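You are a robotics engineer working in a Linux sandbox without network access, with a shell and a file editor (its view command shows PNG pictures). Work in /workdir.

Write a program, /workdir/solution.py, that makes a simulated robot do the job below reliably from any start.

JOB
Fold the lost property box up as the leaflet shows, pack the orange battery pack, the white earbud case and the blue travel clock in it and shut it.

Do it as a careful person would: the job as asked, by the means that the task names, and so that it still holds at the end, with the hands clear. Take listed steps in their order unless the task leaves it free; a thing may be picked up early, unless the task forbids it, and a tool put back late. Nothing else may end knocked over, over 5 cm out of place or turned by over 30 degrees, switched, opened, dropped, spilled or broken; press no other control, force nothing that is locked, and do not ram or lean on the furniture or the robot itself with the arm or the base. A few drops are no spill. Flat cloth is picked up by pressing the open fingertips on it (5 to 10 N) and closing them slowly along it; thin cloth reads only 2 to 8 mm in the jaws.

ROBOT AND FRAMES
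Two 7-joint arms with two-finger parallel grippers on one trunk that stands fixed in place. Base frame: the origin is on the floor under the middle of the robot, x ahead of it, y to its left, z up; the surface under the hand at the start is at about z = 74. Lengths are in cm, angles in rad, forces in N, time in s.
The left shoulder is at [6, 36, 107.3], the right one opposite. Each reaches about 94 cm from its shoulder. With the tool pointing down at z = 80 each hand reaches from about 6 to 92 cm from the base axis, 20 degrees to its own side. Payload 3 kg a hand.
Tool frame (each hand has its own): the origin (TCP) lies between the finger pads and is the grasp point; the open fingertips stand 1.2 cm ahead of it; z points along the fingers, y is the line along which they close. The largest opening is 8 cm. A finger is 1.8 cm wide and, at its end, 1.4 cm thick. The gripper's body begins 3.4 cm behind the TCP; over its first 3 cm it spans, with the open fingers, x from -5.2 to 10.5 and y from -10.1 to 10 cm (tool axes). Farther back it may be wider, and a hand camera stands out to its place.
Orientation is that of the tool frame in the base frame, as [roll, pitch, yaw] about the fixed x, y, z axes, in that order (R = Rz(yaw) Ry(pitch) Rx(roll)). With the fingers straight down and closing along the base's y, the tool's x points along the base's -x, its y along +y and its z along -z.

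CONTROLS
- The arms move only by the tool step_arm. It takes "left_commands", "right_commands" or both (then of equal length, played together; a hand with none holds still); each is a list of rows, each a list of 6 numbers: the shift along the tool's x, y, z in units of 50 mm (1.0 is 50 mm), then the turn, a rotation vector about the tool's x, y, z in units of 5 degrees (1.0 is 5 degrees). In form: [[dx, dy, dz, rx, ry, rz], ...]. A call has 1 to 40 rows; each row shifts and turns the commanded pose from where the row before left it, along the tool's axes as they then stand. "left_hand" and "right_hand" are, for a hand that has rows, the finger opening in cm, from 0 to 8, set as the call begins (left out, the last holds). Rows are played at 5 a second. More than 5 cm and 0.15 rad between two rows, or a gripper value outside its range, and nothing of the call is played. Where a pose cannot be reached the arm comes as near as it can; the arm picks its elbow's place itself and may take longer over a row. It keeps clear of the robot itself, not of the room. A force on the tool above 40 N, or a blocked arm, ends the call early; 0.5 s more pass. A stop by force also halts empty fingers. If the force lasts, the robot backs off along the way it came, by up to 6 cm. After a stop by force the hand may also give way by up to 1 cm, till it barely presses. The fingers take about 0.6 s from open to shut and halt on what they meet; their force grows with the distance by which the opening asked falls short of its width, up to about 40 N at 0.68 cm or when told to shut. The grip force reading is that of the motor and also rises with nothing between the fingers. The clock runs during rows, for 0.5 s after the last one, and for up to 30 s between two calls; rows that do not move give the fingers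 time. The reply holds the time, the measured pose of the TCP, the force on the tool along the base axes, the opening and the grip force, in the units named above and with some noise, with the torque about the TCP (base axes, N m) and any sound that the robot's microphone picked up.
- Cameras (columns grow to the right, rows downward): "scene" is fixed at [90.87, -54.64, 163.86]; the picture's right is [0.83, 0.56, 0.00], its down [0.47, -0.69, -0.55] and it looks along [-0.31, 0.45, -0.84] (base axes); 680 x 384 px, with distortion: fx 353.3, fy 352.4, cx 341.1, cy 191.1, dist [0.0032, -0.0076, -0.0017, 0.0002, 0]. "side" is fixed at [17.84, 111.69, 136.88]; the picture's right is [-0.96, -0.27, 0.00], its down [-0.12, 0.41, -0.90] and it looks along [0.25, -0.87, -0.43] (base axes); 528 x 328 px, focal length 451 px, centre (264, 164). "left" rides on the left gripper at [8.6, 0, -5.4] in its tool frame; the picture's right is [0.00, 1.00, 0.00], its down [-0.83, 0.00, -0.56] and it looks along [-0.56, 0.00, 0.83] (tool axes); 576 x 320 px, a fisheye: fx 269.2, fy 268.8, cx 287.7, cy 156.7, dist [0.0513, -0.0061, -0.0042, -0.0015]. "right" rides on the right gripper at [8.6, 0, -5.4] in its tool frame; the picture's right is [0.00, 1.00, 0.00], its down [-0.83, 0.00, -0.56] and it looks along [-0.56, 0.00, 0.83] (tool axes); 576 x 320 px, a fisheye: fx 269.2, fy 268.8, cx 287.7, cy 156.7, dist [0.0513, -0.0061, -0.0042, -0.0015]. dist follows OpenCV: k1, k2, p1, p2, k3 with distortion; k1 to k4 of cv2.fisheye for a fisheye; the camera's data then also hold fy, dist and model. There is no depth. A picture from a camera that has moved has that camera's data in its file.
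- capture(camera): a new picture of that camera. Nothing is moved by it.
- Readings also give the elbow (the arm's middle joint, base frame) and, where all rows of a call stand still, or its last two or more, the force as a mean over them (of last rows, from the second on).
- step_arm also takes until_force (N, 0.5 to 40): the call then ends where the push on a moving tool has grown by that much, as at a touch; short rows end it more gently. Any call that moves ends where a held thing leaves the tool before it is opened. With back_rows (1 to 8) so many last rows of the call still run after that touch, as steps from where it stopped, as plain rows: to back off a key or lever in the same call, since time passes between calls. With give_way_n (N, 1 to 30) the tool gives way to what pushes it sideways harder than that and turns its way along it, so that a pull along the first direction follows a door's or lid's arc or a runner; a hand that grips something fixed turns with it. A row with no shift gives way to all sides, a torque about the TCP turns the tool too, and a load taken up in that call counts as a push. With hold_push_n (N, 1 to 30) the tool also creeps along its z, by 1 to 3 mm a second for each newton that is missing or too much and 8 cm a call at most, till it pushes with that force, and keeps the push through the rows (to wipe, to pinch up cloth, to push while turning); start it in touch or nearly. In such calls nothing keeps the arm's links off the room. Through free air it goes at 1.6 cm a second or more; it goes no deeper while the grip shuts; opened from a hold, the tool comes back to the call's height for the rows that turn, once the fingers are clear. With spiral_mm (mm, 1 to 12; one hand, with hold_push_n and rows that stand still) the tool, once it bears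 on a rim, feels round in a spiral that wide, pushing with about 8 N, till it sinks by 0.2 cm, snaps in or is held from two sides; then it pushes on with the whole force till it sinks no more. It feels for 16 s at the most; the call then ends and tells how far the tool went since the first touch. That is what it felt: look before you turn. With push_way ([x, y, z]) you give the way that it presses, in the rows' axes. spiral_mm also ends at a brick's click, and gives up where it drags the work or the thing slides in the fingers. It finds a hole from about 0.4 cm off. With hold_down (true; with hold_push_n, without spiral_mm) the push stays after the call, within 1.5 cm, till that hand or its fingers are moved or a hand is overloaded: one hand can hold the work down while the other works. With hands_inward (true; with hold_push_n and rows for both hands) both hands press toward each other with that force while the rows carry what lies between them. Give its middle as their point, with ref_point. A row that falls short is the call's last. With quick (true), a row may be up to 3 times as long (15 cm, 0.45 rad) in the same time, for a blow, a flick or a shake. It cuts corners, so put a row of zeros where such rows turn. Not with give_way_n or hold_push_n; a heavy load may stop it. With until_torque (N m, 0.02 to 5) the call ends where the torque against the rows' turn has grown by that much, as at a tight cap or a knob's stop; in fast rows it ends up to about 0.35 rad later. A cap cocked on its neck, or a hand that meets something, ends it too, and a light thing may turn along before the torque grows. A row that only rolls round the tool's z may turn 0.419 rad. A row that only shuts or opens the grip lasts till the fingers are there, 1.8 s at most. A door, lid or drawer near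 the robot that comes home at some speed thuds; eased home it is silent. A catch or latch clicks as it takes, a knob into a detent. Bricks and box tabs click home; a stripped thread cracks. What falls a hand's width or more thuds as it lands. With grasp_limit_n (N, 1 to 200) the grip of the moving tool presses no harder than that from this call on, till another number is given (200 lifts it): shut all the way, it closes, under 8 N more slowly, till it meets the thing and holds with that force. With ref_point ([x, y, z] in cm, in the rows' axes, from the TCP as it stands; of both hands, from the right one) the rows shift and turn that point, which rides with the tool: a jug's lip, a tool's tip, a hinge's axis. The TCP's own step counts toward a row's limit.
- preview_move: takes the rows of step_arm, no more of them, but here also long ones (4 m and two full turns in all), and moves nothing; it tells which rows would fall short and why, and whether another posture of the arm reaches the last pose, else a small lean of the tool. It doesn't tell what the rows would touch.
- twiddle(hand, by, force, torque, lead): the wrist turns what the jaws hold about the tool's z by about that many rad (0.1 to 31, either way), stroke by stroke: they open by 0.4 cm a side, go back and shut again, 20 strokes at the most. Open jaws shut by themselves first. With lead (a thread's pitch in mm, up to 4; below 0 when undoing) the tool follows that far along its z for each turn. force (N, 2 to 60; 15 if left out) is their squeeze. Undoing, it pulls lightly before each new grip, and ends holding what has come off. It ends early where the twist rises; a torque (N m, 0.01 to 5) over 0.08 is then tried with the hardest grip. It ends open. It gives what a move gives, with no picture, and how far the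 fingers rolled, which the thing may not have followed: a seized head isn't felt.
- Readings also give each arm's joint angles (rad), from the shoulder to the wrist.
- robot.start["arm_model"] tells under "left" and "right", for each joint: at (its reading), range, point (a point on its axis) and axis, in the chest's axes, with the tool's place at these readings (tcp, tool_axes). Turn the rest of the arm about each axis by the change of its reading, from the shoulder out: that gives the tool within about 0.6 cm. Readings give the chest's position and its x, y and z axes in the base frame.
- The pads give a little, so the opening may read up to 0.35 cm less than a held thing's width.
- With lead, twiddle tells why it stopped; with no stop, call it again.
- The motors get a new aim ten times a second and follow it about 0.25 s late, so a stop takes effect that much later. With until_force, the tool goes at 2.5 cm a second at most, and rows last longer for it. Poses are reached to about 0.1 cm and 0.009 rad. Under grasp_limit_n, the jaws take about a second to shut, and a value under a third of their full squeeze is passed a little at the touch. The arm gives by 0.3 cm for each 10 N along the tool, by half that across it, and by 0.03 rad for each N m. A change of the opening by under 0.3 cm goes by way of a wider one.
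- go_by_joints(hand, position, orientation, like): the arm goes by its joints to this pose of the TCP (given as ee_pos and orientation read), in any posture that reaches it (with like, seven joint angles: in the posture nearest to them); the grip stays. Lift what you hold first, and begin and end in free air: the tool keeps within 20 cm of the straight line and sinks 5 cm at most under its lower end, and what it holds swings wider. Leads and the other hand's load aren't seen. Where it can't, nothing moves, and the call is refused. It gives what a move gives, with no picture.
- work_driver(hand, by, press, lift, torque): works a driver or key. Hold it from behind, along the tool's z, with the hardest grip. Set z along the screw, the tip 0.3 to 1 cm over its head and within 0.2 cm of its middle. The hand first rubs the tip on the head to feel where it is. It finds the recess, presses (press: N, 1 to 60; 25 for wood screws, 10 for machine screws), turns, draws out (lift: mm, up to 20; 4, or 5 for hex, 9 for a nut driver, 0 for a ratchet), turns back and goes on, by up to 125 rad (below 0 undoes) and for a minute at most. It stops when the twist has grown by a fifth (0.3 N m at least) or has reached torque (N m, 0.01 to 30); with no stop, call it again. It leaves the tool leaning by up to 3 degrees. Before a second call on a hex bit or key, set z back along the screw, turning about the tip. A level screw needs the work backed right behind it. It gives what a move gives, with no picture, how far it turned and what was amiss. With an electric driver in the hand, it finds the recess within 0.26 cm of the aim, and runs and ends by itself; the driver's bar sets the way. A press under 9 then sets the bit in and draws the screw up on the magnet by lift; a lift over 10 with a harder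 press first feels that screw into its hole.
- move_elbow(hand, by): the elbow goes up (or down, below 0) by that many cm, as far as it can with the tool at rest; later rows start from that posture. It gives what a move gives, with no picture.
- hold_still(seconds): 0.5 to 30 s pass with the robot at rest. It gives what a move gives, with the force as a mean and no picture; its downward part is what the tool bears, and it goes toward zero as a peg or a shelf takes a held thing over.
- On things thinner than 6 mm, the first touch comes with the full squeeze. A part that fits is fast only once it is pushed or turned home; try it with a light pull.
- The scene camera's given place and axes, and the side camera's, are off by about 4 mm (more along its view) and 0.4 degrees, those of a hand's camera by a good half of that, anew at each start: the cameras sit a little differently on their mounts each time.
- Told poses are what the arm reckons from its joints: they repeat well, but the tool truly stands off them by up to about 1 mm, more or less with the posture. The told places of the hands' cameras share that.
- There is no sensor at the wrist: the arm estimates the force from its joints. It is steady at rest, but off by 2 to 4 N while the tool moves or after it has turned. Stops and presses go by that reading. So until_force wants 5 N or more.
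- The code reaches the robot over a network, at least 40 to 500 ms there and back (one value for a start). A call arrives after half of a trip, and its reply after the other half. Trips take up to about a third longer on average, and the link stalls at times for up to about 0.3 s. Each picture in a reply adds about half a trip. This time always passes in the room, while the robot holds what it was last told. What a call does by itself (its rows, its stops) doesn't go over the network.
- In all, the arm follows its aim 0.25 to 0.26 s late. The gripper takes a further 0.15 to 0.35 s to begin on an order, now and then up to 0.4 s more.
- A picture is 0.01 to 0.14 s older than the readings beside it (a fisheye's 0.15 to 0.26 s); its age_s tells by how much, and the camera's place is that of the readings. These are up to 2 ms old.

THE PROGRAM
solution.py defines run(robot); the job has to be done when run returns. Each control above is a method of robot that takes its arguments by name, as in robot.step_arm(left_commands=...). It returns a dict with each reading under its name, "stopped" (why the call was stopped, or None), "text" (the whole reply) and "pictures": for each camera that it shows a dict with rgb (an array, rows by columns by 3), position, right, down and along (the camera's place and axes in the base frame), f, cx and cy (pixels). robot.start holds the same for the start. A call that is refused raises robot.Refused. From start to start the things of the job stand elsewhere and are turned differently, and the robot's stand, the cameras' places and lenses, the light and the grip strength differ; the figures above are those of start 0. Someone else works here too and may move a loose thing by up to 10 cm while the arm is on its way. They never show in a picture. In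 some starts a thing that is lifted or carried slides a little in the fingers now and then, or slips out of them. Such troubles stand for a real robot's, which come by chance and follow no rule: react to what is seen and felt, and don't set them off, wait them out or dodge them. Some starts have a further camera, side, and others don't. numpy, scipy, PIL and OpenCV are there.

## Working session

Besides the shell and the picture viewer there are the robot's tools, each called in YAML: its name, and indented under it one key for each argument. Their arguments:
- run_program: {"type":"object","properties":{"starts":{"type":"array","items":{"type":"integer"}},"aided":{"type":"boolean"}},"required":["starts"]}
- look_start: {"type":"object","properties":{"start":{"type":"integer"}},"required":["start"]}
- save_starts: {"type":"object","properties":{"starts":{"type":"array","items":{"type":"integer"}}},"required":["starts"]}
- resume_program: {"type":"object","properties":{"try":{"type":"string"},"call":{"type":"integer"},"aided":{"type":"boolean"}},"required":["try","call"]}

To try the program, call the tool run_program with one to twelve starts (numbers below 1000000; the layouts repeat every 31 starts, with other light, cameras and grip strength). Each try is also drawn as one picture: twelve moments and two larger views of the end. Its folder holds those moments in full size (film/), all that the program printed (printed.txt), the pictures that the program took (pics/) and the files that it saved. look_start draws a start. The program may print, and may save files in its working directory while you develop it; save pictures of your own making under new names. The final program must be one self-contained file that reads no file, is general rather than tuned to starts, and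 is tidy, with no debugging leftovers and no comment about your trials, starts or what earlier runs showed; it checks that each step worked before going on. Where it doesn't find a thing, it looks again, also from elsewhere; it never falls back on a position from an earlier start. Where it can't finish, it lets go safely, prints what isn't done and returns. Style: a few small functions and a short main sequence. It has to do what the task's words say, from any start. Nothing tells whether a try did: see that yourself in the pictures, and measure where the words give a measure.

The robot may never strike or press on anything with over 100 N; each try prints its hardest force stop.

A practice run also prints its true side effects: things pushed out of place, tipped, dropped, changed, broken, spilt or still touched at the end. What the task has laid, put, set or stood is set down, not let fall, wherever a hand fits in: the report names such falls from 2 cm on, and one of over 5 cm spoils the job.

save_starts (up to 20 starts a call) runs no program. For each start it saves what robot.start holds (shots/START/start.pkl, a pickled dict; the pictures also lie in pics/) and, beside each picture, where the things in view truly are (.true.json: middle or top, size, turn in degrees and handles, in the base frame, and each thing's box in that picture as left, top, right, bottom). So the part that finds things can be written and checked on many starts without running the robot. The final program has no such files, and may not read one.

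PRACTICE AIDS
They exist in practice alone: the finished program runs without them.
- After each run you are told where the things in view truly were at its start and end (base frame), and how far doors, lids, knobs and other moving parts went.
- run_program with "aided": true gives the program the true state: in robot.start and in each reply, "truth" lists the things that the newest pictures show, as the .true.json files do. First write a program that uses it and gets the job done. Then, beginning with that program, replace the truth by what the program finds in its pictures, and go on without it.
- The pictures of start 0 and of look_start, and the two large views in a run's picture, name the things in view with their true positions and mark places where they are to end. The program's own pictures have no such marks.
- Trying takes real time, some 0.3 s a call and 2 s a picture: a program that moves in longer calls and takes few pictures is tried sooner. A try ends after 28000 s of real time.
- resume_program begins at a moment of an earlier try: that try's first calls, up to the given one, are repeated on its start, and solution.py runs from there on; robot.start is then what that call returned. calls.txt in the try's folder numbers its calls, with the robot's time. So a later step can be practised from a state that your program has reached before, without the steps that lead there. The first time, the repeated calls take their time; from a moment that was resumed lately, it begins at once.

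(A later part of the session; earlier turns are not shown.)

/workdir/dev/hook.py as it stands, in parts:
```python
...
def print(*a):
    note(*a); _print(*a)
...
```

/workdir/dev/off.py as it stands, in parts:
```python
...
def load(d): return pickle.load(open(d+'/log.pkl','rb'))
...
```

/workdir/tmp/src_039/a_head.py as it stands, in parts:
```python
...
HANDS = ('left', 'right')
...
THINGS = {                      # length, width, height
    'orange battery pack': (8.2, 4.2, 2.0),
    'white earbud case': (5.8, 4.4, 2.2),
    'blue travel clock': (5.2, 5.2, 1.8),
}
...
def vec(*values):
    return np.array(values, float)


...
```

run_program:
  starts: [78,79,81,82,83,84]
  aided: true

```text
start 78: the program ran to its end; ended at 1002 s after 493 calls; force stops 0; side effects: none; picture: runs/048_start78/film.png
truly, at the start (base frame, cm): lost property box middle [70.3, 18.0, 74.1], turned 160.0 degrees; orange battery pack middle [67.7, -22.5, 75.0], turned 1.0 degrees; lost property box inside top [70.2, 17.9, 74.2], turned 160.0 degrees; white earbud case middle [84.5, -15.1, 75.1], turned -4.0 degrees; blue travel clock middle [66.5, 54.3, 74.9], turned 109.0 degrees; lost property box lid flap middle [59.5, -12.2, 74.1], turned to 0.0 degrees (shut 90.0, open 0.0); lost property box left lid wing middle [73.5, -6.7, 74.1], turned to 0.0 degrees (shut 90.0, open 0.0); lost property box right side middle [58.8, 22.1, 74.1], turned to 0.0 degrees (shut 90.0, open 0.0); lost property box lid middle [62.9, -2.5, 74.1], turned to 0.0 degrees (shut 90.0, open 0.0); lost property box right back ear middle [55.1, 11.7, 74.1], turned to 0.0 degrees (shut 90.0, open 0.0); lost property box right front ear middle [62.5, 32.6, 74.1], turned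 to -0.0 degrees (shut 90.0, open 0.0); lost property box left back ear middle [78.0, 3.5, 74.1], turned to 0.0 degrees (shut 90.0, open 0.0); lost property box right lid wing middle [52.2, 0.9, 74.1], turned to 0.0 degrees (shut 90.0, open 0.0); lost property box back wall middle [66.5, 7.6, 74.1], turned to -0.0 degrees (shut 90.0, open 0.0); lost property box front wall middle [74.0, 28.4, 74.1], turned to -0.0 degrees (shut 90.0, open 0.0); lost property box wall top middle [74.9, 31.1, 74.1], turned to -0.0 degrees (shut 90.0, open 0.0)
truly, at the end (base frame, cm): lost property box middle [60.5, 2.1, 74.1], turned -180.0 degrees; orange battery pack middle [79.6, -24.3, 75.0], turned -1.0 degrees; lost property box inside top [60.5, 1.9, 74.2], turned -180.0 degrees; white earbud case middle [92.3, -14.9, 75.1], turned -1.0 degrees; blue travel clock middle [66.5, 54.3, 74.9], turned 109.0 degrees; lost property box wall top middle [60.5, 10.3, 79.3], turned to 85.8 degrees (shut 90.0, open 0.0); lost property box front wall middle [60.5, 10.6, 76.7], turned to 89.5 degrees (shut 90.0, open 0.0); lost property box inner wall middle [60.5, 10.0, 76.8], turned to 93.4 degrees (shut 90.0, open 0.0); lost property box left lid wing middle [69.6, -20.0, 76.3], turned to 94.0 degrees (shut 90.0, open 0.0); lost property box left front ear middle [67.1, 10.3, 76.7], turned to 89.6 degrees (shut 90.0, open 0.0); lost property box left back ear middle [67.3, -6.1, 76.7], turned to 90.8 degrees (shut 90.0, open 0.0); lost property box right front ear middle [53.7, 10.3, 76.7], turned to 89.6 degrees (shut 90.0, open 0.0); lost property box lid middle [60.5, -19.7, 74.2], turned to 0.1 degrees (shut 90.0, open 0.0); lost property box right back ear middle [53.6, -6.1,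 76.7], turned to 91.5 degrees (shut 90.0, open 0.0); lost property box right lid wing middle [51.4, -20.1, 76.3], turned to 92.1 degrees (shut 90.0, open 0.0); lost property box back wall middle [60.5, -9.0, 74.1], turned to 0.5 degrees (shut 90.0, open 0.0)
truly, parts that move: lost property box lid flap turns from 90 (shut) to 0 (open) degrees: 0 at the start, -0.3 to 119.3 on the way, 68.4 at the end; lost property box left lid wing turns from 90 (shut) to 0 (open) degrees: 0 at the start, -0.1 to 160.5 on the way, 94 at the end; lost property box right side turns from 90 (shut) to 0 (open) degrees: 0 at the start, 0 to 154.6 on the way, 89.1 at the end; lost property box lid turns from 90 (shut) to 0 (open) degrees: 0 at the start, -0.4 to 14.8 on the way, 0.1 at the end; lost property box right back ear turns from 90 (shut) to 0 (open) degrees: 0 at the start, -47.8 to 157.9 on the way, 91.5 at the end; lost property box right front ear turns from 90 (shut) to 0 (open) degrees: -0 at the start, -46.7 to 140.5 on the way, 89.6 at the end; lost property box left back ear turns from 90 (shut) to 0 (open) degrees: 0 at the start, -33.6 to 159.1 on the way, 90.8 at the end; lost property box right lid wing turns from 90 (shut) to 0 (open) degrees: 0 at the start, 0 to 157.6 on the way, 92.1 at the end
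moving the orange battery pack aside: stopped in row 7 (right hand): the held thing left the tool; the commanded pose is now the measured one
pack the white earbud case: the white earbud case is not gripped where it was seen
  !![421] pack/move_thing/pick: right hand out of reach, approached as far as the arm can: row 10 (row 10: the arm is stretched; short by 0.5 cm and 0.0 rad)
pack the white earbud case: the right hand fell short by 3.4 cm
  !![439] pack/move_thing/pick: right hand out of reach, approached as far as the arm can: row 10 (row 10: the arm is stretched; short by 0.5 cm and 0.0 rad)
pack the white earbud case: the right hand fell short by 3.4 cm
  !![457] pack/move_thing/pick: right hand out of reach, approached as far as the arm can: row 11 (row 11: the arm is stretched; short by 0.9 cm and 0.0 rad)
pack the white earbud case: the right hand fell short by 2.6 cm
  !![475] pack/move_thing/pick: right hand out of reach, approached as far as the arm can: row 10 (row 10: the arm is stretched; short by 0.5 cm and 0.0 rad)
pack the white earbud case: the right hand fell short by 3.3 cm
Stopped: could not pack the white earbud case. Not done: packing, shutting the lid.

start 79: the program ran to its end; ended at 1113 s after 514 calls; force stops 1, the hardest at 40 N; side effects: none; picture: runs/048_start79/film.png
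truly, at the start (base frame, cm): lost property box middle [55.0, 22.2, 74.1], turned 178.0 degrees; orange battery pack middle [56.8, -19.7, 75.0], turned -45.0 degrees; lost property box inside top [55.0, 22.1, 74.2], turned 178.0 degrees; white earbud case middle [45.7, -11.0, 75.3], turned -26.0 degrees; blue travel clock middle [62.6, 52.6, 74.9], turned -34.0 degrees; lost property box right front ear middle [43.1, 33.7, 74.1], turned to -0.0 degrees (shut 90.0, open 0.0); lost property box wall top middle [55.4, 36.1, 74.1], turned to -0.0 degrees (shut 90.0, open 0.0); lost property box front wall middle [55.3, 33.3, 74.1], turned to -0.0 degrees (shut 90.0, open 0.0); lost property box inner wall middle [55.5, 38.9, 74.1], turned to -0.0 degrees (shut 90.0, open 0.0); lost property box right side middle [42.8, 22.6, 74.1], turned to 0.0 degrees (shut 90.0, open 0.0); lost property box left front ear middle [67.5, 33.0, 74.1], turned to -0.0 degrees (shut 90.0, open 0.0); lost property box left lid wing middle [65.6, -0.3, 74.1], turned to 0.0 degrees (shut 90.0, open 0.0); lost property box lid flap middle [54.0, -9.8, 74.1], turned to -0.0 degrees (shut 90.0, open 0.0); lost property box left side middle [67.2, 21.9, 74.1], turned to -0.0 degrees (shut 90.0, open 0.0); box leaflet middle [89.0, 5.9, 87.3], turned -105.0 degrees; lost property box right back ear middle [42.5, 11.6, 74.1], turned to 0.0 degrees (shut 90.0, open 0.0)
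truly, at the end (base frame, cm): lost property box middle [53.8, 16.7, 74.1], turned -178.0 degrees; orange battery pack middle [54.0, 12.9, 75.2], turned 2.0 degrees; lost property box inside top [53.8, 16.6, 74.2], turned -178.0 degrees; white earbud case middle [58.0, 18.8, 75.3], turned 2.0 degrees; blue travel clock middle [49.7, 18.4, 75.1], turned 2.0 degrees; lost property box wall top middle [53.5, 25.0, 79.3], turned to 86.8 degrees (shut 90.0, open 0.0); lost property box back wall middle [54.0, 8.2, 76.7], turned to 87.7 degrees (shut 90.0, open 0.0); lost property box lid flap middle [53.6, 24.3, 77.1], turned to 87.6 degrees (shut 90.0, open 0.0); lost property box front wall middle [53.5, 25.2, 76.7], turned to 89.5 degrees (shut 90.0, open 0.0); lost property box inner wall middle [53.5, 24.7, 76.8], turned to 92.4 degrees (shut 90.0, open 0.0); lost property box left front ear middle [60.2, 25.1, 76.7], turned to 89.6 degrees (shut 90.0, open 0.0); lost property box left back ear middle [60.8, 8.7, 76.6], turned to 89.5 degrees (shut 90.0, open 0.0); lost property box right front ear middle [46.8, 24.8, 76.7], turned to 89.6 degrees (shut 90.0, open 0.0); lost property box right back ear middle [47.1, 8.3, 76.7], turned to 89.5 degrees (shut 90.0, open 0.0); lost property box lid middle [53.8, 16.2, 79.3], turned to 92.2 degrees (shut 90.0, open 0.0); lost property box left lid wing middle [62.9, 16.8, 77.2], turned to 94.0 degrees (shut 90.0, open 0.0)
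truly, parts that move: lost property box right front ear turns from 90 (shut) to 0 (open) degrees: -0 at the start, -29.9 to 140.6 on the way, 89.6 at the end; lost property box wall top turns from 90 (shut) to 0 (open) degrees: -0 at the start, -0.1 to 99.4 on the way, 86.8 at the end; lost property box front wall turns from 90 (shut) to 0 (open) degrees: -0 at the start, -1.7 to 90.6 on the way, 89.5 at the end; lost property box inner wall turns from 90 (shut) to 0 (open) degrees: -0 at the start, -0.1 to 104.2 on the way, 92.4 at the end; lost property box right side turns from 90 (shut) to 0 (open) degrees: 0 at the start, 0 to 151 on the way, 89.2 at the end; lost property box left front ear turns from 90 (shut) to 0 (open) degrees: -0 at the start, -48.9 to 143.1 on the way, 89.6 at the end; lost property box left lid wing turns from 90 (shut) to 0 (open) degrees: 0 at the start, -0.1 to 161.6 on the way, 94 at the end; lost property box lid flap turns from 90 (shut) to 0 (open) degrees: -0 at the start, -1.1 to 119.5 on the way, 87.6 at the end
  !![49] bring_blank/drag: stopped in row 12 (left hand): the force on the tool passed its limit at 40 N (the readings are from after the stop); the commanded pose is now the me
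slide the blank to the edge: stopped in row 12 (left hand): the force on the tool passed its limit at 40 N (the readings are from after the stop); the commanded pose is now the measured one
The box is folded, packed and shut.

start 81: the program ran to its end; ended at 1147 s after 498 calls; force stops 0; side effects: none; picture: runs/048_start81/film.png
truly, at the start (base frame, cm): lost property box middle [56.9, 26.9, 74.1], turned 157.0 degrees; orange battery pack middle [62.6, -27.1, 75.0], turned 130.0 degrees; lost property box inside top [56.9, 26.8, 74.2], turned 157.0 degrees; white earbud case middle [46.5, -20.5, 75.1], turned 141.0 degrees; blue travel clock middle [49.2, 51.2, 74.9], turned 51.0 degrees; lost property box right front ear middle [50.0, 41.9, 74.1], turned to -0.0 degrees (shut 90.0, open 0.0); lost property box front wall middle [61.2, 37.1, 74.1], turned to -0.0 degrees (shut 90.0, open 0.0); lost property box wall top middle [62.3, 39.7, 74.1], turned to -0.0 degrees (shut 90.0, open 0.0); lost property box right side middle [45.6, 31.6, 74.1], turned to 0.0 degrees (shut 90.0, open 0.0); lost property box inner wall middle [63.3, 42.3, 74.1], turned to -0.0 degrees (shut 90.0, open 0.0); lost property box left front ear middle [72.4, 32.5, 74.1], turned to -0.0 degrees (shut 90.0, open 0.0); lost property box right back ear middle [41.4, 21.4, 74.1], turned to 0.0 degrees (shut 90.0, open 0.0); lost property box left lid wing middle [58.8, 2.1, 74.1], turned to 0.0 degrees (shut 90.0, open 0.0); lost property box back wall middle [52.6, 16.7, 74.1], turned to -0.0 degrees (shut 90.0, open 0.0); lost property box left side middle [68.2, 22.2, 74.1], turned to 0.0 degrees (shut 90.0, open 0.0); lost property box lid flap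 middle [44.6, -2.7, 74.1], turned to 0.0 degrees (shut 90.0, open 0.0)
truly, at the end (base frame, cm): lost property box middle [54.1, 17.0, 74.1], turned -178.0 degrees; orange battery pack middle [54.3, 12.8, 75.2], turned -178.0 degrees; lost property box inside top [54.1, 16.9, 74.2], turned -178.0 degrees; white earbud case middle [58.3, 18.7, 75.3], turned -179.0 degrees; blue travel clock middle [50.0, 18.5, 75.1], turned 91.0 degrees; lost property box wall top middle [53.8, 25.3, 79.3], turned to 86.1 degrees (shut 90.0, open 0.0); lost property box front wall middle [53.8, 25.5, 76.7], turned to 89.5 degrees (shut 90.0, open 0.0); lost property box back wall middle [54.3, 8.5, 76.7], turned to 87.7 degrees (shut 90.0, open 0.0); lost property box lid flap middle [53.9, 24.7, 77.0], turned to 87.2 degrees (shut 90.0, open 0.0); lost property box inner wall middle [53.8, 25.0, 76.8], turned to 93.1 degrees (shut 90.0, open 0.0); lost property box left front ear middle [60.5, 25.5, 76.7], turned to 89.6 degrees (shut 90.0, open 0.0); lost property box left back ear middle [61.1, 9.0, 76.7], turned to 89.5 degrees (shut 90.0, open 0.0); lost property box right front ear middle [47.2, 25.1, 76.7], turned to 89.6 degrees (shut 90.0, open 0.0); lost property box right back ear middle [47.5, 8.6, 76.7], turned to 89.5 degrees (shut 90.0, open 0.0); lost property box lid middle [54.1, 16.5, 79.2], turned to 92.7 degrees (shut 90.0, open 0.0); lost property box left lid wing middle [63.2, 17.1, 77.2], turned to 93.7 degrees (shut 90.0, open 0.0)
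truly, parts that move: lost property box right front ear turns from 90 (shut) to 0 (open) degrees: -0 at the start, -36.2 to 140.2 on the way, 89.6 at the end; lost property box front wall turns from 90 (shut) to 0 (open) degrees: -0 at the start, -0 to 90.6 on the way, 89.5 at the end; lost property box wall top turns from 90 (shut) to 0 (open) degrees: -0 at the start, -0 to 99.6 on the way, 86.1 at the end; lost property box right side turns from 90 (shut) to 0 (open) degrees: 0 at the start, 0 to 152.5 on the way, 89.9 at the end; lost property box inner wall turns from 90 (shut) to 0 (open) degrees: -0 at the start, -0.1 to 106.5 on the way, 93.1 at the end; lost property box left front ear turns from 90 (shut) to 0 (open) degrees: -0 at the start, -55.6 to 141.7 on the way, 89.6 at the end; lost property box right back ear turns from 90 (shut) to 0 (open) degrees: 0 at the start, -38.6 to 159 on the way, 89.5 at the end; lost property box left lid wing turns from 90 (shut) to 0 (open) degrees: 0 at the start, -0.1 to 159.9 on the way, 93.7 at the end
The box is folded, packed and shut.

start 82: the program ran to its end; ended at 1120 s after 503 calls; force stops 0; side effects: none; picture: runs/048_start82/film.png
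truly, at the start (base frame, cm): lost property box middle [62.1, 0.3, 74.1], turned 174.0 degrees; orange battery pack middle [60.2, -40.9, 75.0], turned 115.0 degrees; lost property box inside top [62.1, 0.2, 74.2], turned 174.0 degrees; white earbud case middle [73.1, -31.4, 75.2], turned -78.0 degrees; blue travel clock middle [63.4, 33.9, 74.9], turned 160.0 degrees; lost property box inner wall middle [64.0, 16.9, 74.1], turned to -0.0 degrees (shut 90.0, open 0.0); lost property box wall top middle [63.6, 14.2, 74.1], turned to -0.0 degrees (shut 90.0, open 0.0); lost property box front wall middle [63.3, 11.4, 74.1], turned to -0.0 degrees (shut 90.0, open 0.0); lost property box right front ear middle [51.2, 12.8, 74.1], turned to -0.0 degrees (shut 90.0, open 0.0); lost property box left front ear middle [75.4, 10.1, 74.1], turned to 0.0 degrees (shut 90.0, open 0.0); lost property box right lid wing middle [48.4, -20.4, 74.1], turned to 0.0 degrees (shut 90.0, open 0.0); lost property box lid flap middle [58.6, -31.5, 74.1], turned to 0.0 degrees (shut 90.0, open 0.0); lost property box lid middle [59.7, -21.3, 74.1], turned to -0.0 degrees (shut 90.0, open 0.0); lost property box right side middle [50.0, 1.7, 74.1], turned to -0.0 degrees (shut 90.0, open 0.0); lost property box left side middle [74.3, -1.0, 74.1], turned to 0.0 degrees (shut 90.0, open 0.0); lost property box right back ear middle [48.8, -9.2, 74.1], turned to 0.0 degrees (shut 90.0, open 0.0)
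truly, at the end (base frame, cm): lost property box middle [63.8, 17.0, 74.1], turned -179.0 degrees; orange battery pack middle [64.0, 12.8, 75.2], turned -179.0 degrees; lost property box inside top [63.8, 16.8, 74.2], turned -179.0 degrees; white earbud case middle [67.9, 18.7, 75.3], turned 1.0 degrees; blue travel clock middle [59.7, 18.4, 75.1], turned -178.0 degrees; lost property box wall top middle [63.6, 25.2, 79.3], turned to 85.1 degrees (shut 90.0, open 0.0); lost property box back wall middle [64.0, 8.4, 76.7], turned to 87.7 degrees (shut 90.0, open 0.0); lost property box lid flap middle [63.7, 24.6, 77.1], turned to 87.6 degrees (shut 90.0, open 0.0); lost property box front wall middle [63.6, 25.4, 76.7], turned to 89.5 degrees (shut 90.0, open 0.0); lost property box inner wall middle [63.6, 24.9, 76.8], turned to 94.1 degrees (shut 90.0, open 0.0); lost property box left back ear middle [70.8, 8.9, 76.7], turned to 89.5 degrees (shut 90.0, open 0.0); lost property box left front ear middle [70.3, 25.4, 76.7], turned to 89.6 degrees (shut 90.0, open 0.0); lost property box right back ear middle [57.2, 8.6, 76.7], turned to 89.5 degrees (shut 90.0, open 0.0); lost property box right front ear middle [56.9, 25.1, 76.7], turned to 89.6 degrees (shut 90.0, open 0.0); lost property box lid middle [63.8, 16.4, 79.3], turned to 92.2 degrees (shut 90.0, open 0.0); lost property box left lid wing middle [72.9, 17.0, 77.3], turned to 94.7 degrees (shut 90.0, open 0.0)
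truly, parts that move: lost property box inner wall turns from 90 (shut) to 0 (open) degrees: -0 at the start, -0 to 105.7 on the way, 94.1 at the end; lost property box wall top turns from 90 (shut) to 0 (open) degrees: -0 at the start, -0 to 99.4 on the way, 85.1 at the end; lost property box front wall turns from 90 (shut) to 0 (open) degrees: -0 at the start, -0 to 90.6 on the way, 89.5 at the end; lost property box right front ear turns from 90 (shut) to 0 (open) degrees: -0 at the start, -30.9 to 142.6 on the way, 89.6 at the end; lost property box left front ear turns from 90 (shut) to 0 (open) degrees: 0 at the start, -53.7 to 142.4 on the way, 89.6 at the end; lost property box right lid wing turns from 90 (shut) to 0 (open) degrees: 0 at the start, 0 to 156.3 on the way, 91.7 at the end; lost property box lid flap turns from 90 (shut) to 0 (open) degrees: 0 at the start, -0.2 to 119.6 on the way, 87.6 at the end; lost property box lid turns from 90 (shut) to 0 (open) degrees: -0 at the start, -1 to 92.2 on the way, 92.2 at the end
moving the white earbud case aside: stopped in row 15 (right hand): the held thing left the tool; the commanded pose is now the measured one
The box is folded, packed and shut.

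start 83: the program ran to its end; ended at 1393 s after 549 calls; force stops 0; side effects: none; picture: runs/048_start83/film.png
truly, at the start (base frame, cm): lost property box middle [59.8, 8.2, 74.1], turned 154.0 degrees; orange battery pack middle [53.0, -25.7, 75.2], turned -113.0 degrees; lost property box inside top [59.8, 8.1, 74.2], turned 154.0 degrees; white earbud case middle [75.5, -40.5, 75.1], turned 144.0 degrees; blue travel clock middle [64.0, 36.5, 74.9], turned 149.0 degrees; lost property box right front ear middle [53.8, 23.5, 74.1], turned to -0.0 degrees (shut 90.0, open 0.0); lost property box left lid wing middle [60.2, -16.7, 74.1], turned to 0.0 degrees (shut 90.0, open 0.0); lost property box inner wall middle [67.2, 23.2, 74.1], turned to -0.0 degrees (shut 90.0, open 0.0); lost property box wall top middle [66.0, 20.6, 74.1], turned to -0.0 degrees (shut 90.0, open 0.0); lost property box front wall middle [64.7, 18.1, 74.1], turned to -0.0 degrees (shut 90.0, open 0.0); lost property box lid flap middle [45.7, -20.6, 74.1], turned to -0.0 degrees (shut 90.0, open 0.0); lost property box right side middle [48.9, 13.6, 74.1], turned to -0.0 degrees (shut 90.0, open 0.0); lost property box left back ear middle [65.9, -7.1, 74.1], turned to 0.0 degrees (shut 90.0, open 0.0); lost property box lid middle [50.2, -11.4, 74.1], turned to -0.0 degrees (shut 90.0, open 0.0); lost property box left front ear middle [75.7, 12.8, 74.1], turned to -0.0 degrees (shut 90.0, open 0.0); lost property box back wall middle [54.9, -1.8, 74.1], turned to -0.0 degrees (shut 90.0, open 0.0)
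truly, at the end (base frame, cm): lost property box middle [58.4, 16.9, 74.1], turned -179.0 degrees; orange battery pack middle [58.6, 12.8, 75.2], turned -179.0 degrees; lost property box inside top [58.4, 16.8, 74.2], turned -179.0 degrees; white earbud case middle [62.6, 18.4, 75.3], turned -175.0 degrees; blue travel clock middle [54.2, 18.3, 75.1], turned -179.0 degrees; lost property box wall top middle [58.3, 25.1, 79.3], turned to 85.2 degrees (shut 90.0, open 0.0); lost property box back wall middle [58.5, 8.3, 76.7], turned to 87.7 degrees (shut 90.0, open 0.0); lost property box lid flap middle [58.3, 24.5, 77.1], turned to 87.6 degrees (shut 90.0, open 0.0); lost property box front wall middle [58.3, 25.4, 76.7], turned to 89.5 degrees (shut 90.0, open 0.0); lost property box inner wall middle [58.3, 24.9, 76.8], turned to 94.0 degrees (shut 90.0, open 0.0); lost property box left back ear middle [65.3, 8.8, 76.6], turned to 90.2 degrees (shut 90.0, open 0.0); lost property box left front ear middle [65.0, 25.2, 76.7], turned to 89.6 degrees (shut 90.0, open 0.0); lost property box right front ear middle [51.6, 25.1, 76.7], turned to 89.6 degrees (shut 90.0, open 0.0); lost property box right back ear middle [51.7, 8.6, 76.7], turned to 90.1 degrees (shut 90.0, open 0.0); lost property box lid middle [58.4, 16.3, 79.3], turned to 92.2 degrees (shut 90.0, open 0.0); lost property box left lid wing middle [67.5, 16.8, 77.2], turned to 95.7 degrees (shut 90.0, open 0.0)
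truly, parts that move: lost property box right front ear turns from 90 (shut) to 0 (open) degrees: -0 at the start, -35.3 to 142 on the way, 89.6 at the end; lost property box left lid wing turns from 90 (shut) to 0 (open) degrees: 0 at the start, -0.1 to 163.3 on the way, 95.7 at the end; lost property box inner wall turns from 90 (shut) to 0 (open) degrees: -0 at the start, -0 to 108.6 on the way, 94 at the end; lost property box wall top turns from 90 (shut) to 0 (open) degrees: -0 at the start, -0 to 99.5 on the way, 85.2 at the end; lost property box front wall turns from 90 (shut) to 0 (open) degrees: -0 at the start, -0 to 90.6 on the way, 89.5 at the end; lost property box lid flap turns from 90 (shut) to 0 (open) degrees: -0 at the start, -0.3 to 120.2 on the way, 87.6 at the end; lost property box right side turns from 90 (shut) to 0 (open) degrees: -0 at the start, -0 to 152.1 on the way, 89.8 at the end; lost property box left back ear turns from 90 (shut) to 0 (open) degrees: 0 at the start, -52.1 to 159.2 on the way, 90.2 at the end
pack the white earbud case: stopped in row 7 (right hand): the held thing left the tool; the commanded pose is now the measured one
pack the white earbud case: stopped in row 8 (right hand): the held thing left the tool; the commanded pose is now the measured one
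The box is folded, packed and shut.

start 84: the program ran to its end; ended at 1131 s after 481 calls; force stops 0; side effects: none; picture: runs/048_start84/film.png
truly, at the start (base frame, cm): lost property box middle [61.5, -7.3, 74.1], turned 168.0 degrees; orange battery pack middle [79.6, -39.5, 75.0], turned 87.0 degrees; lost property box inside top [61.5, -7.4, 74.2], turned 168.0 degrees; white earbud case middle [75.6, -49.5, 75.1], turned -176.0 degrees; blue travel clock middle [63.0, 19.4, 74.9], turned 110.0 degrees; lost property box right lid wing middle [46.0, -26.6, 74.1], turned to 0.0 degrees (shut 90.0, open 0.0); lost property box right front ear middle [51.9, 6.1, 74.1], turned to -0.0 degrees (shut 90.0, open 0.0); lost property box right side middle [49.6, -4.8, 74.1], turned to 0.0 degrees (shut 90.0, open 0.0); lost property box lid flap middle [55.0, -38.7, 74.1], turned to 0.0 degrees (shut 90.0, open 0.0); lost property box front wall middle [63.8, 3.6, 74.1], turned to -0.0 degrees (shut 90.0, open 0.0); lost property box lid middle [57.1, -28.6, 74.1], turned to 0.0 degrees (shut 90.0, open 0.0); lost property box wall top middle [64.4, 6.3, 74.1], turned to -0.0 degrees (shut 90.0, open 0.0); lost property box right back ear middle [47.4, -15.6, 74.1], turned to 0.0 degrees (shut 90.0, open 0.0); lost property box inner wall middle [65.0, 9.1, 74.1], turned to -0.0 degrees (shut 90.0, open 0.0); lost property box back wall middle [59.3, -18.1, 74.1], turned to -0.0 degrees (shut 90.0, open 0.0); lost property box left lid wing middle [68.1, -31.3, 74.1], turned to 0.0 degrees (shut 90.0, open 0.0)
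truly, at the end (base frame, cm): lost property box middle [53.5, 16.9, 74.1], turned -179.0 degrees; orange battery pack middle [53.3, 12.7, 75.2], turned 179.0 degrees; lost property box inside top [53.5, 16.8, 74.2], turned -179.0 degrees; white earbud case middle [57.9, 18.5, 75.3], turned -175.0 degrees; blue travel clock middle [49.4, 18.2, 75.1], turned 91.0 degrees; lost property box wall top middle [53.4, 25.2, 79.3], turned to 87.0 degrees (shut 90.0, open 0.0); lost property box front wall middle [53.4, 25.4, 76.7], turned to 89.5 degrees (shut 90.0, open 0.0); lost property box back wall middle [53.7, 8.4, 76.7], turned to 87.7 degrees (shut 90.0, open 0.0); lost property box lid flap middle [53.4, 24.5, 76.9], turned to 87.1 degrees (shut 90.0, open 0.0); lost property box inner wall middle [53.4, 24.9, 76.8], turned to 92.2 degrees (shut 90.0, open 0.0); lost property box left front ear middle [60.0, 25.3, 76.7], turned to 89.6 degrees (shut 90.0, open 0.0); lost property box left back ear middle [60.5, 8.8, 76.7], turned to 89.5 degrees (shut 90.0, open 0.0); lost property box right front ear middle [46.7, 25.0, 76.7], turned to 89.6 degrees (shut 90.0, open 0.0); lost property box right back ear middle [46.8, 8.6, 76.7], turned to 89.5 degrees (shut 90.0, open 0.0); lost property box lid middle [53.5, 16.4, 79.2], turned to 92.8 degrees (shut 90.0, open 0.0); lost property box left lid wing middle [62.6, 16.9, 77.2], turned to 95.2 degrees (shut 90.0, open 0.0)
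truly, parts that move: lost property box right lid wing turns from 90 (shut) to 0 (open) degrees: 0 at the start, 0 to 158.3 on the way, 93 at the end; lost property box right front ear turns from 90 (shut) to 0 (open) degrees: -0 at the start, -28 to 141.2 on the way, 89.6 at the end; lost property box right side turns from 90 (shut) to 0 (open) degrees: 0 at the start, 0 to 150.6 on the way, 89.3 at the end; lost property box lid flap turns from 90 (shut) to 0 (open) degrees: 0 at the start, -0.3 to 120.7 on the way, 87.1 at the end; lost property box front wall turns from 90 (shut) to 0 (open) degrees: -0 at the start, -0 to 90.6 on the way, 89.5 at the end; lost property box lid turns from 90 (shut) to 0 (open) degrees: 0 at the start, -0.4 to 92.8 on the way, 92.8 at the end; lost property box wall top turns from 90 (shut) to 0 (open) degrees: -0 at the start, -0 to 99.4 on the way, 87 at the end; lost property box right back ear turns from 90 (shut) to 0 (open) degrees: 0 at the start, -29.4 to 158.1 on the way, 89.5 at the end
The box is folded, packed and shut.
```

```bash
cd /workdir; (sed -n 1,12p runs/048_start78/detail.txt; tail -n 24 runs/048_start78/detail.txt) | cut -c1-150; cat > tmp/t13.py <<'E'
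"""things' true places over time"""
exec(open('/workdir/dev/off.py').read())
for d in [d for a in sys.argv[1:] for d in sorted(glob.glob(f'runs/{a}*'))]:
    L,S=load(d); last={}; print(d); held=None
    for n,tag,name,args,r in L:
        for x in r.get('truth') or []:
            if x['name'] in THINGS:
                c=vec(*x['centre']); k=x['name'][:5]
                if k in last and np.linalg.norm(c-last[k])>1.5 and c[2]<76 and last[k][2]<76:
                    h=min(HANDS,key=lambda h:np.linalg.norm(vec(*r.get(h+'_ee_pos',[0,0,0]))-c))
                    print('  ',n,tag[-30:],k,last[k][:2].round(1),c[:2].round(1),'hand',vec(*r.get(h+'_ee_pos',[0,0,0])).round(1),r.get(h+'_gripper_width'),(r['stopped'] or '')[:50])
                last[k]=c
E
python3 tmp/t13.py 048 045 041 039; python3 tmp/t12.py 048 | cut -c1-190
```

```text
edge 49.5 box [70.23 17.59] 70 {'orang': array([ 67.6, -23.1]), 'white': array([ 84.5, -15.1]), 'blue ': array([66.52, 53.61])}
[17] orang at [ 67.7 -22.5],180 err=[-0.  0.],-1
  !![22] clear_the_table/move_thing: stopped in row 7 (right hand): the held thing left the tool; the commanded pose is now the measured one
moving the orange battery pack aside: stopped in row 7 (right hand): the held thing left the tool; the commanded pose is now the measured one
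[37] orang at [ 67.76 -22.33],180 err=[0.06 0.07],1
[42] orang at [ 67.66 -22.33],180 err=[-0.04  0.07],1
[57] bring_blank box=[70.3 18. ],70 err=[-0.   -0.23],0.2
[69] bring_blank box=[62.4 -2.9],83 err=[-0.15 -0.13],0.1
[79] bring_blank box=[60.4 -4.5],89 err=[-0.13 -0.06],-0.3
[89] bring_blank box=[59.8 -4.5],89 err=[-0.11 -0.3 ],0.3
[113] bring_blank box=[59.8 -4.5],89 err=[ 0.06 -0.1 ],0.2
[129] fold_sides box=[59.9 -4.3],88 err=[ 0.05 -0.09],0.3 FS=11
pack the white earbud case: the white earbud case is not gripped where it was seen
[411] pack box=[60.5  2.1],90 err=[-0.03 -0.22],0.2
   white packed: seen False true False [ 31.75 -16.92   1.1 ]
[420] white at [ 92.55 -15.03],180 err=[ 0.25 -0.13],1
  !![421] pack/move_thing/pick: right hand out of reach, approached as far as the arm can: row 10 (row 10: the arm is stretched; short by 0.5 cm and 0
pack the white earbud case: the right hand fell short by 3.4 cm
[433] pack box=[60.5  2.1],90 err=[-0.04 -0.21],0.2
   white packed: seen False true False [ 31.78 -16.91   1.1 ]
[438] white at [ 92.55 -15.03],180 err=[ 0.25 -0.13],1
  !![439] pack/move_thing/pick: right hand out of reach, approached as far as the arm can: row 10 (row 10: the arm is stretched; short by 0.5 cm and 0
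pack the white earbud case: the right hand fell short by 3.4 cm
[451] pack box=[60.5  2.1],90 err=[-0.04 -0.21],0.2
   white packed: seen False true False [ 31.77 -16.92   1.1 ]
[456] white at [ 92.55 -15.03],180 err=[ 0.25 -0.13],1
  !![457] pack/move_thing/pick: right hand out of reach, approached as far as the arm can: row 11 (row 11: the arm is stretched; short by 0.9 cm and 0
pack the white earbud case: the right hand fell short by 2.6 cm
[469] pack box=[60.5  2.1],90 err=[-0.04 -0.22],0.2
   white packed: seen False true False [ 31.77 -16.91   1.1 ]
[474] white at [ 92.55 -15.03],180 err=[ 0.25 -0.13],1
  !![475] pack/move_thing/pick: right hand out of reach, approached as far as the arm can: row 10 (row 10: the arm is stretched; short by 0.5 cm and 0
pack the white earbud case: the right hand fell short by 3.3 cm
[487] pack box=[60.5  2.1],90 err=[-0.04 -0.21],0.2
   white packed: seen False true False [ 31.8  -16.87   1.1 ]
Stopped: could not pack the white earbud case. Not done: packing, shutting the lid.
runs/048_start78
   397 pack/move_thing/pick white [ 84.5 -15.1] [ 91.6 -14.9] hand [ 84.7 -15.4  81. ] 7.6 
runs/048_start79
   468 /close/slide_box/act/carry_box orang [51.  -2.3] [54.  12.8] hand [53.7 25.2 78.2] 0.64 
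   468 /close/slide_box/act/carry_box white [55.1  3.5] [58.1 18.5] hand [53.7 25.2 78.2] 0.64 
   468 /close/slide_box/act/carry_box blue  [46.8  3.3] [49.8 18.4] hand [53.7 25.2 78.2] 0.64 
runs/048_start81
   451 /close/slide_box/act/carry_box orang [51.1 -2.3] [54.1 12.8] hand [54.  25.2 78.2] 0.64 
   451 /close/slide_box/act/carry_box white [55.3  3.5] [58.3 18.6] hand [54.  25.2 78.2] 0.64 
   451 /close/slide_box/act/carry_box blue  [47.   3.5] [50.  18.6] hand [54.  25.2 78.2] 0.64 
runs/048_start82
   459 /close/slide_box/act/carry_box orang [60.6 -2.2] [63.7 12.9] hand [63.6 25.2 78.2] 0.62 
   459 /close/slide_box/act/carry_box white [64.6  3.5] [67.8 18.6] hand [63.6 25.2 78.2] 0.62 
   459 /close/slide_box/act/carry_box blue  [56.4  3.4] [59.6 18.5] hand [63.6 25.2 78.2] 0.62 
runs/048_start83
   504 /close/slide_box/act/carry_box orang [55.4 -2.4] [58.6 12.7] hand [58.3 25.2 78.1] 0.63 
   504 /close/slide_box/act/carry_box white [59.5  3.2] [62.6 18.2] hand [58.3 25.2 78.1] 0.63 
   504 /close/slide_box/act/carry_box blue  [51.1  3.3] [54.2 18.3] hand [58.3 25.2 78.1] 0.63 
runs/048_start84
   435 /close/slide_box/act/carry_box orang [50.6 -2.4] [53.4 12.8] hand [53.5 25.2 78.2] 0.63 
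   435 /close/slide_box/act/carry_box white [55.2  3.3] [58.  18.4] hand [53.5 25.2 78.2] 0.63 
   435 /close/slide_box/act/carry_box blue  [46.7  3.2] [49.6 18.3] hand [53.5 25.2 78.2] 0.63 
runs/045_start72
   470 /close/slide_box/act/carry_box orang [50.6 -2.4] [53.7 12.6] hand [53.6 25.2 78.2] 0.67 
   470 /close/slide_box/act/carry_box white [54.9  3.3] [57.9 18.4] hand [53.6 25.2 78.2] 0.67 
   470 /close/slide_box/act/carry_box blue  [46.7  3.4] [49.7 18.4] hand [53.6 25.2 78.2] 0.67 
runs/045_start73
   416 pack/move_thing/pick blue  [66.1 40.4] [58.1 38.1] hand [66.1 40.3 81. ] 7.6 
   480 /close/slide_box/act/carry_box orang [55.2 -2.4] [58.5 12.7] hand [58.4 25.2 78.2] 0.65 
   480 /close/slide_box/act/carry_box white [59.8  3.2] [63.1 18.3] hand [58.4 25.2 78.2] 0.65 
   480 /close/slide_box/act/carry_box blue  [51.2  3.4] [54.5 18.5] hand [58.4 25.2 78.2] 0.65 
runs/045_start75
   487 /close/slide_box/act/carry_box orang [55.9 -2.2] [59.  12.8] hand [58.7 25.2 78.2] 0.62 
   487 /close/slide_box/act/carry_box white [60.2  3.4] [63.2 18.4] hand [58.7 25.2 78.2] 0.62 
   487 /close/slide_box/act/carry_box blue  [51.8  3.4] [54.9 18.5] hand [58.7 25.2 78.2] 0.62 
runs/045_start76
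   433 /close/slide_box/act/carry_box orang [50.8 -2.1] [53.8 12.9] hand [53.7 25.3 78.2] 0.63 
   433 /close/slide_box/act/carry_box white [54.9  3.5] [58.  18.5] hand [53.7 25.3 78.2] 0.63 
   433 /close/slide_box/act/carry_box blue  [46.8  3.5] [49.8 18.5] hand [53.7 25.3 78.2] 0.63 
runs/045_start77
   431 /close/slide_box/act/carry_box orang [55.9 -2.4] [58.9 12.7] hand [58.7 25.1 78.2] 0.63 
   431 /close/slide_box/act/carry_box white [60.   3.3] [63.1 18.3] hand [58.7 25.1 78.2] 0.63 
   431 /close/slide_box/act/carry_box blue  [51.8  3.2] [54.9 18.3] hand [58.7 25.1 78.2] 0.63 
runs/045_start95
   43 lear_the_table/move_thing/pick orang [ 59.7 -37.2] [ 61.5 -42.1] hand [ 59.6 -37.2  81. ] 7.4 
   509 /close/slide_box/act/carry_box orang [55.5 -2.5] [58.7 12.6] hand [58.8 25.2 78.2] 0.65 
   509 /close/slide_box/act/carry_box white [59.8  3.2] [63.  18.3] hand [58.8 25.2 78.2] 0.65 
   509 /close/slide_box/act/carry_box blue  [51.5  3.2] [54.7 18.4] hand [58.8 25.2 78.2] 0.65 
runs/041_start64
   410 /close/slide_box/act/carry_box orang [56.6 -2.5] [59.4 12.7] hand [59.2 25.3 78.2] 0.65 
   410 /close/slide_box/act/carry_box white [60.7  3.4] [63.6 18.5] hand [59.2 25.3 78.2] 0.65 
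   410 /close/slide_box/act/carry_box blue  [52.4  3.3] [55.2 18.4] hand [59.2 25.3 78.2] 0.65 
   478 shut/close orang [59.1 12.7] [41.5 -1.1] hand [61.1  0.1 87.8] 0.16 
   478 shut/close white [63.3 18.5] [41.1  3.9] hand [61.1  0.1 87.8] 0.16 
   478 shut/close blue  [54.9 18.5] [41.4 -1.5] hand [61.1  0.1 87.8] 0.16 
   480 shut/close/swing_lid orang [41.5 -1.1] [41.8 11.9] hand [58.4 27.1 78.8] 6.97 
   480 shut/close/swing_lid white [41.2  3.9] [41.4 16.4] hand [58.4 27.1 78.8] 6.97 
   480 shut/close/swing_lid blue  [41.5 -1.6] [41.7 10.9] hand [58.4 27.1 78.8] 6.97 
   483 shut/close/tuck_flap orang [42. 12.] [41.9 13.3] hand [60.8 18.7 84.7] 0.16 
   483 shut/close/tuck_flap white [41.7 16.5] [41.9 17.4] hand [60.8 18.7 84.7] 0.16 
   483 shut/close/tuck_flap blue  [42. 11.] [42.1 11.9] hand [60.8 18.7 84.7] 0.16 
   488 shut/close/tuck_flap/ease_up white [40.5 16.6] [42.1 16.7] hand [60.6 19.5 84.4] 0.16 
   488 shut/close/tuck_flap/ease_up blue  [40.9 11.1] [42.5 11.2] hand [60.6 19.5 84.4] 0.16 
   490 shut/look orang [42.1 13. ] [42.2 13. ] hand [60.7 19.5 89.1] 0.16 
   490 shut/look white [42.  16.9] [41.9 16.9] hand [60.7 19.5 89.1] 0.16 
   490 shut/look blue  [42.2 11.4] [42.2 11.4] hand [60.7 19.5 89.1] 0.16 
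   491 shut/look orang [42.2 13. ] [14.5 19. ] hand [59.2 34.  97.6] 8.01 
   491 shut/look white [41.9 16.9] [31.5 25.2] hand [59.2 34.  97.6] 8.01 
   491 shut/look blue  [42.2 11.4] [37.2 14.1] hand [60.2  0.  97.6] 7.96 
runs/041_start67
   409 pack/move_thing/pick blue  [70.3 37.9] [67.8 38.2] hand [70.2 37.8 81. ] 7.59 
   410 pack/move_thing/pick blue  [67.8 38.2] [61.3 38.9] hand [70.2 37.8 75.5] 7.59 
   472 /close/slide_box/act/carry_box orang [56.  -2.4] [59.3 12.7] hand [58.9 25.2 78.1] 0.63 
   472 /close/slide_box/act/carry_box white [60.1  3.5] [63.4 18.6] hand [58.9 25.2 78.1] 0.63 
   472 /close/slide_box/act/carry_box blue  [52.1  3.5] [55.4 18.6] hand [58.9 25.2 78.1] 0.63 
runs/041_start68
   435 /close/slide_box/act/carry_box orang [56.1 -2.2] [59.2 12.7] hand [59.1 25.2 78.2] 0.62 
   435 /close/slide_box/act/carry_box white [60.2  3.4] [63.3 18.3] hand [59.1 25.2 78.2] 0.62 
   435 /close/slide_box/act/carry_box blue  [52.1  3.4] [55.2 18.3] hand [59.1 25.2 78.2] 0.62 
runs/041_start69
   18 lear_the_table/move_thing/pick orang [ 76.6 -26.3] [ 69.5 -26.5] hand [ 76.7 -26.3  81. ] 7.4 
   450 /close/slide_box/act/carry_box orang [56.1 -2.4] [59.1 12.6] hand [59.  25.2 78.2] 0.65 
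   450 /close/slide_box/act/carry_box white [60.2  3.3] [63.2 18.4] hand [59.  25.2 78.2] 0.65 
   450 /close/slide_box/act/carry_box blue  [52.1  3.3] [55.1 18.4] hand [59.  25.2 78.2] 0.65 
runs/041_start70
   452 /close/slide_box/act/carry_box orang [50.9 -2.4] [53.8 12.6] hand [53.8 25.2 78.3] 0.63 
   452 /close/slide_box/act/carry_box white [55.2  3.5] [58.1 18.5] hand [53.8 25.2 78.3] 0.63 
   452 /close/slide_box/act/carry_box blue  [46.8  3.4] [49.7 18.4] hand [53.8 25.2 78.3] 0.63 
runs/041_start71
   405 pack/move_thing/pick blue  [67.4 39.5] [73.4 38.9] hand [67.3 39.4 81. ] 7.6 
   406 pack/move_thing/pick blue  [73.4 38.9] [76.3 38.6] hand [67.4 39.4 75.6] 7.6 
   468 /close/slide_box/act/carry_box orang [55.5 -2.6] [58.5 12.7] hand [58.4 25.2 78.2] 0.62 
   468 /close/slide_box/act/carry_box white [59.7  3.3] [62.7 18.5] hand [58.4 25.2 78.2] 0.62 
   468 /close/slide_box/act/carry_box blue  [51.5  3.2] [54.5 18.4] hand [58.4 25.2 78.2] 0.62 
runs/039_start25
   433 /close/slide_box/act/carry_box orang [60.7 -1.8] [63.7 13.4] hand [63.5 25.3 78.3] 0.63 
   433 /close/slide_box/act/carry_box white [64.7  3.6] [67.7 18.8] hand [63.5 25.3 78.3] 0.63 
   433 /close/slide_box/act/carry_box blue  [56.5  3.5] [59.5 18.7] hand [63.5 25.3 78.3] 0.63 
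runs/039_start26
   458 /close/slide_box/act/carry_box orang [55.2  1.9] [ 58.7 -13.3] hand [ 58.7 -25.2  78.2] 0.64 
   458 /close/slide_box/act/carry_box white [59.6 -3.5] [ 63.1 -18.7] hand [ 58.7 -25.2  78.2] 0.64 
   458 /close/slide_box/act/carry_box blue  [51.2 -3.7] [ 54.7 -18.8] hand [ 58.7 -25.2  78.2] 0.64 
runs/039_start3
   448 /close/slide_box/act/carry_box orang [46.  -1.6] [49.  13.5] hand [49.  25.2 78.2] 0.65 
   448 /close/slide_box/act/carry_box white [50.3  3.9] [53.3 18.9] hand [49.  25.2 78.2] 0.65 
   448 /close/slide_box/act/carry_box blue  [41.9  3.8] [44.9 18.8] hand [49.  25.2 78.2] 0.65 
runs/039_start4
   32 lear_the_table/move_thing/pick white [ 55.1 -33.8] [ 49.  -41.1] hand [ 55.1 -34.   78.4] 7.59 
runs/048_start78
  60 rows40 l at[2.  5.2] mv[-5.8 -9.8] slip[-1.7 -1.7] Fz8>[ 1  3 12] r at[  4.1 -25.7] mv[ -0.9 -10.9] slip[ 0.1 -1.6] Fz7>[0 5 5] 
  61 rows40 l at[0.3 3.5] mv[ -6.  -10.4] slip[-1.9 -1.3] Fz12>[2 5 9] r at[  4.2 -27.3] mv[ -0.8 -10.5] slip[ 0. -1.] Fz5>[1 4 6] 
  62 rows11 l at[-1.6  2.1] mv[-1.6 -2.9] slip[-0.5 -0.3] Fz9>[ 3  4 11] r at[  4.2 -28.4] mv[-0.2 -2.7] slip[ 0.3 -0.1] Fz6>[0 5 6] 
  72 rows19 l at[3.9 5.3] mv[-5.  -1.6] slip[-2.4 -0.5] Fz6>[4 0 5] r at[  5.9 -25.5] mv[ 0.6 -1.5] slip[-0.1 -0.3] Fz4>[0 4 7] 
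  82 rows9 l at[4.  5.4] mv[-1.3  0.1] slip[-0.8  0.1] Fz6>[4 0 6] r at[  5.7 -25.5] mv[-0.2  0.1] slip[0.3 0.1] Fz6>[ 1 -1  6] 
runs/048_start79
  49 rows40 l at[5.9 5.7] mv[-0.6 -2.7] slip[-0.4 -0.5] Fz5>[-1  1  1] r at[  6.1 -25.4] mv[-0.4 -2.6] slip[-0.2 -0.4] Fz8>[ 0 -2  1] stopped in row 12 (left hand
  62 rows15 l at[5.5 5.2] mv[0.4 0.3] slip[0.3 0.4] Fz1>[0 0 1] r at[  5.9 -25.8] mv[0.1 0.5] slip[0.1 0.5] Fz1>[-2  0  1] 
  64 rows40 l at[5.8 5.6] mv[ -2.7 -11.2] slip[-1.6 -0.9] Fz5>[-1  4  6] r at[  5.9 -25.4] mv[ -1.9 -11.2] slip[-0.3 -0.8] Fz7>[-2  2  7] 
  65 rows40 l at[4.2 4.7] mv[ -2.7 -11.6] slip[-1.6 -0.7] Fz6>[-2  3  5] r at[  5.6 -26.2] mv[ -2.  -11.6] slip[-0.3 -0.6] Fz7>[-1  2  8] 
  66 rows3 l at[2.6 4. ] mv[-0.2 -0.9] slip[-0.1 -0.1] Fz5>[0 3 5] r at[  5.3 -26.9] mv[-0.2 -0.9] slip[-0.1 -0.1] Fz8>[1 3 8] 
  76 rows17 l at[5.8 5.7] mv[-4.3  0.1] slip[-2.5 -0. ] Fz6>[3 1 7] r at[  5.8 -25.3] mv[-1.   0.1] slip[0.2 0.1] Fz6>[ 1 -3  7] 
  86 rows10 l at[5.8 5.6] mv[-1.6  0.2] slip[-0.8  0. ] Fz7>[3 0 7] r at[  5.9 -25.4] mv[0.6 0.1] slip[-0.2 -0. ] Fz8>[-3 -3  8] 
runs/048_start81
  50 rows40 l at[6.  5.7] mv[-3.1 -9.8] slip[-0.8 -1. ] Fz6>[ 0  4 11] r at[  6.3 -25.3] mv[  1.1 -11.3] slip[ 0.5 -1.1] Fz6>[1 4 5] 
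  51 rows40 l at[5.2 4.6] mv[ -3.3 -10.4] slip[-1.1 -0.9] Fz11>[ 0  5 10] r at[  6.7 -26.3] mv[  1.2 -11. ] slip[ 0.1 -0.6] Fz5>[0 2 5] 
  52 rows31 l at[4.1 3.8] mv[-2.8 -8.1] slip[-1.  -0.6] Fz10>[-1  6 14] r at[  6.9 -26.9] mv[ 0.9 -8.2] slip[ 0.  -0.5] Fz5>[0 3 5] 
  62 rows15 l at[5.9 5.6] mv[-3.6 -0.4] slip[-1.8 -0.1] Fz7>[3 1 6] r at[  5.7 -25.5] mv[ 1.3 -0.5] slip[ 0.4 -0. ] Fz7>[-4  0  9] 
  72 rows9 l at[6.  5.6] mv[-1.1  0.1] slip[-0.5  0.2] Fz5>[2 1 5] r at[  5.9 -25.5] mv[-0.8  0. ] slip[0.3 0.1] Fz7>[ 3 -2  4] 
runs/048_start82
  74 rows26 l at[4.1 5.4] mv[-4.3 -6. ] slip[-2.5 -0.8] Fz3>[2 4 7] r at[  6.  -25.6] mv[ 0.3 -5.7] slip[-0.  -0.4] Fz8>[ 0 11  8] 
  84 rows12 l at[4.1 5.5] mv[-2.   1.2] slip[-1.2  0.3] Fz6>[3 0 6] r at[  5.9 -25.5] mv[-0.   1.1] slip[0.2 0.2] Fz11>[1 2 8] 
runs/048_start83
  49 rows40 l at[5.7 5.5] mv[-5.5 -6.4] slip[-1.9 -1. ] Fz5>[4 3 7] r at[  5.7 -25.6] mv[ 5.  -9.3] slip[ 0.9 -0.8] Fz5>[-4  5  6] 
  50 rows18 l at[3.8 4.4] mv[-2.7 -3.1] slip[-1.  -0.3] Fz7>[2 4 8] r at[  6.6 -26.4] mv[ 2.3 -3.2] slip[ 0.2 -0.2] Fz6>[-2  5  8] 
  60 rows13 l at[5.8 5.6] mv[-2.8 -0.1] slip[-1.7 -0. ] Fz6>[4 2 6] r at[  5.6 -25.4] mv[ 0.5 -0.2] slip[-0.  0.] Fz7>[-4  1  6] 
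  70 rows9 l at[5.8 5.3] mv[-1.2  0.3] slip[-0.6  0.1] Fz4>[4 2 4] r at[  5.6 -25.6] mv[-0.2  0.2] slip[-0.1 -0. ] Fz8>[ 2 -1  6] 
runs/048_start84
  35 rows40 l at[1.5 5.7] mv[-11.2   4.8] slip[-4.3  0.1] Fz3>[3 1 5] r at[  5.8 -25.4] mv[-5.5  4.9] slip[-1.4  0.7] Fz6>[ 3 -5  8] 
  36 rows12 l at[-2.7  5.8] mv[-3.5  1.4] slip[-1.6  0.1] Fz5>[3 1 7] r at[  4.5 -24.7] mv[-1.8  1.7] slip[-0.4  0.4] Fz8>[ 3 -3 10] 
  46 rows19 l at[5.7 5.6] mv[-5.8  0.9] slip[-3.8  0.1] Fz6>[2 0 4] r at[  5.8 -25.4] mv[-1.1  0.6] slip[-0.2  0.2] Fz4>[ 1 -4  6] 
  56 rows13 l at[5.6 5.8] mv[-2.5 -0.3] slip[-1.1 -0.1] Fz6>[4 2 5] r at[  5.7 -25.2] mv[ 0.4 -0.2] slip[0.2 0. ] Fz7>[-2 -2  8] 
```

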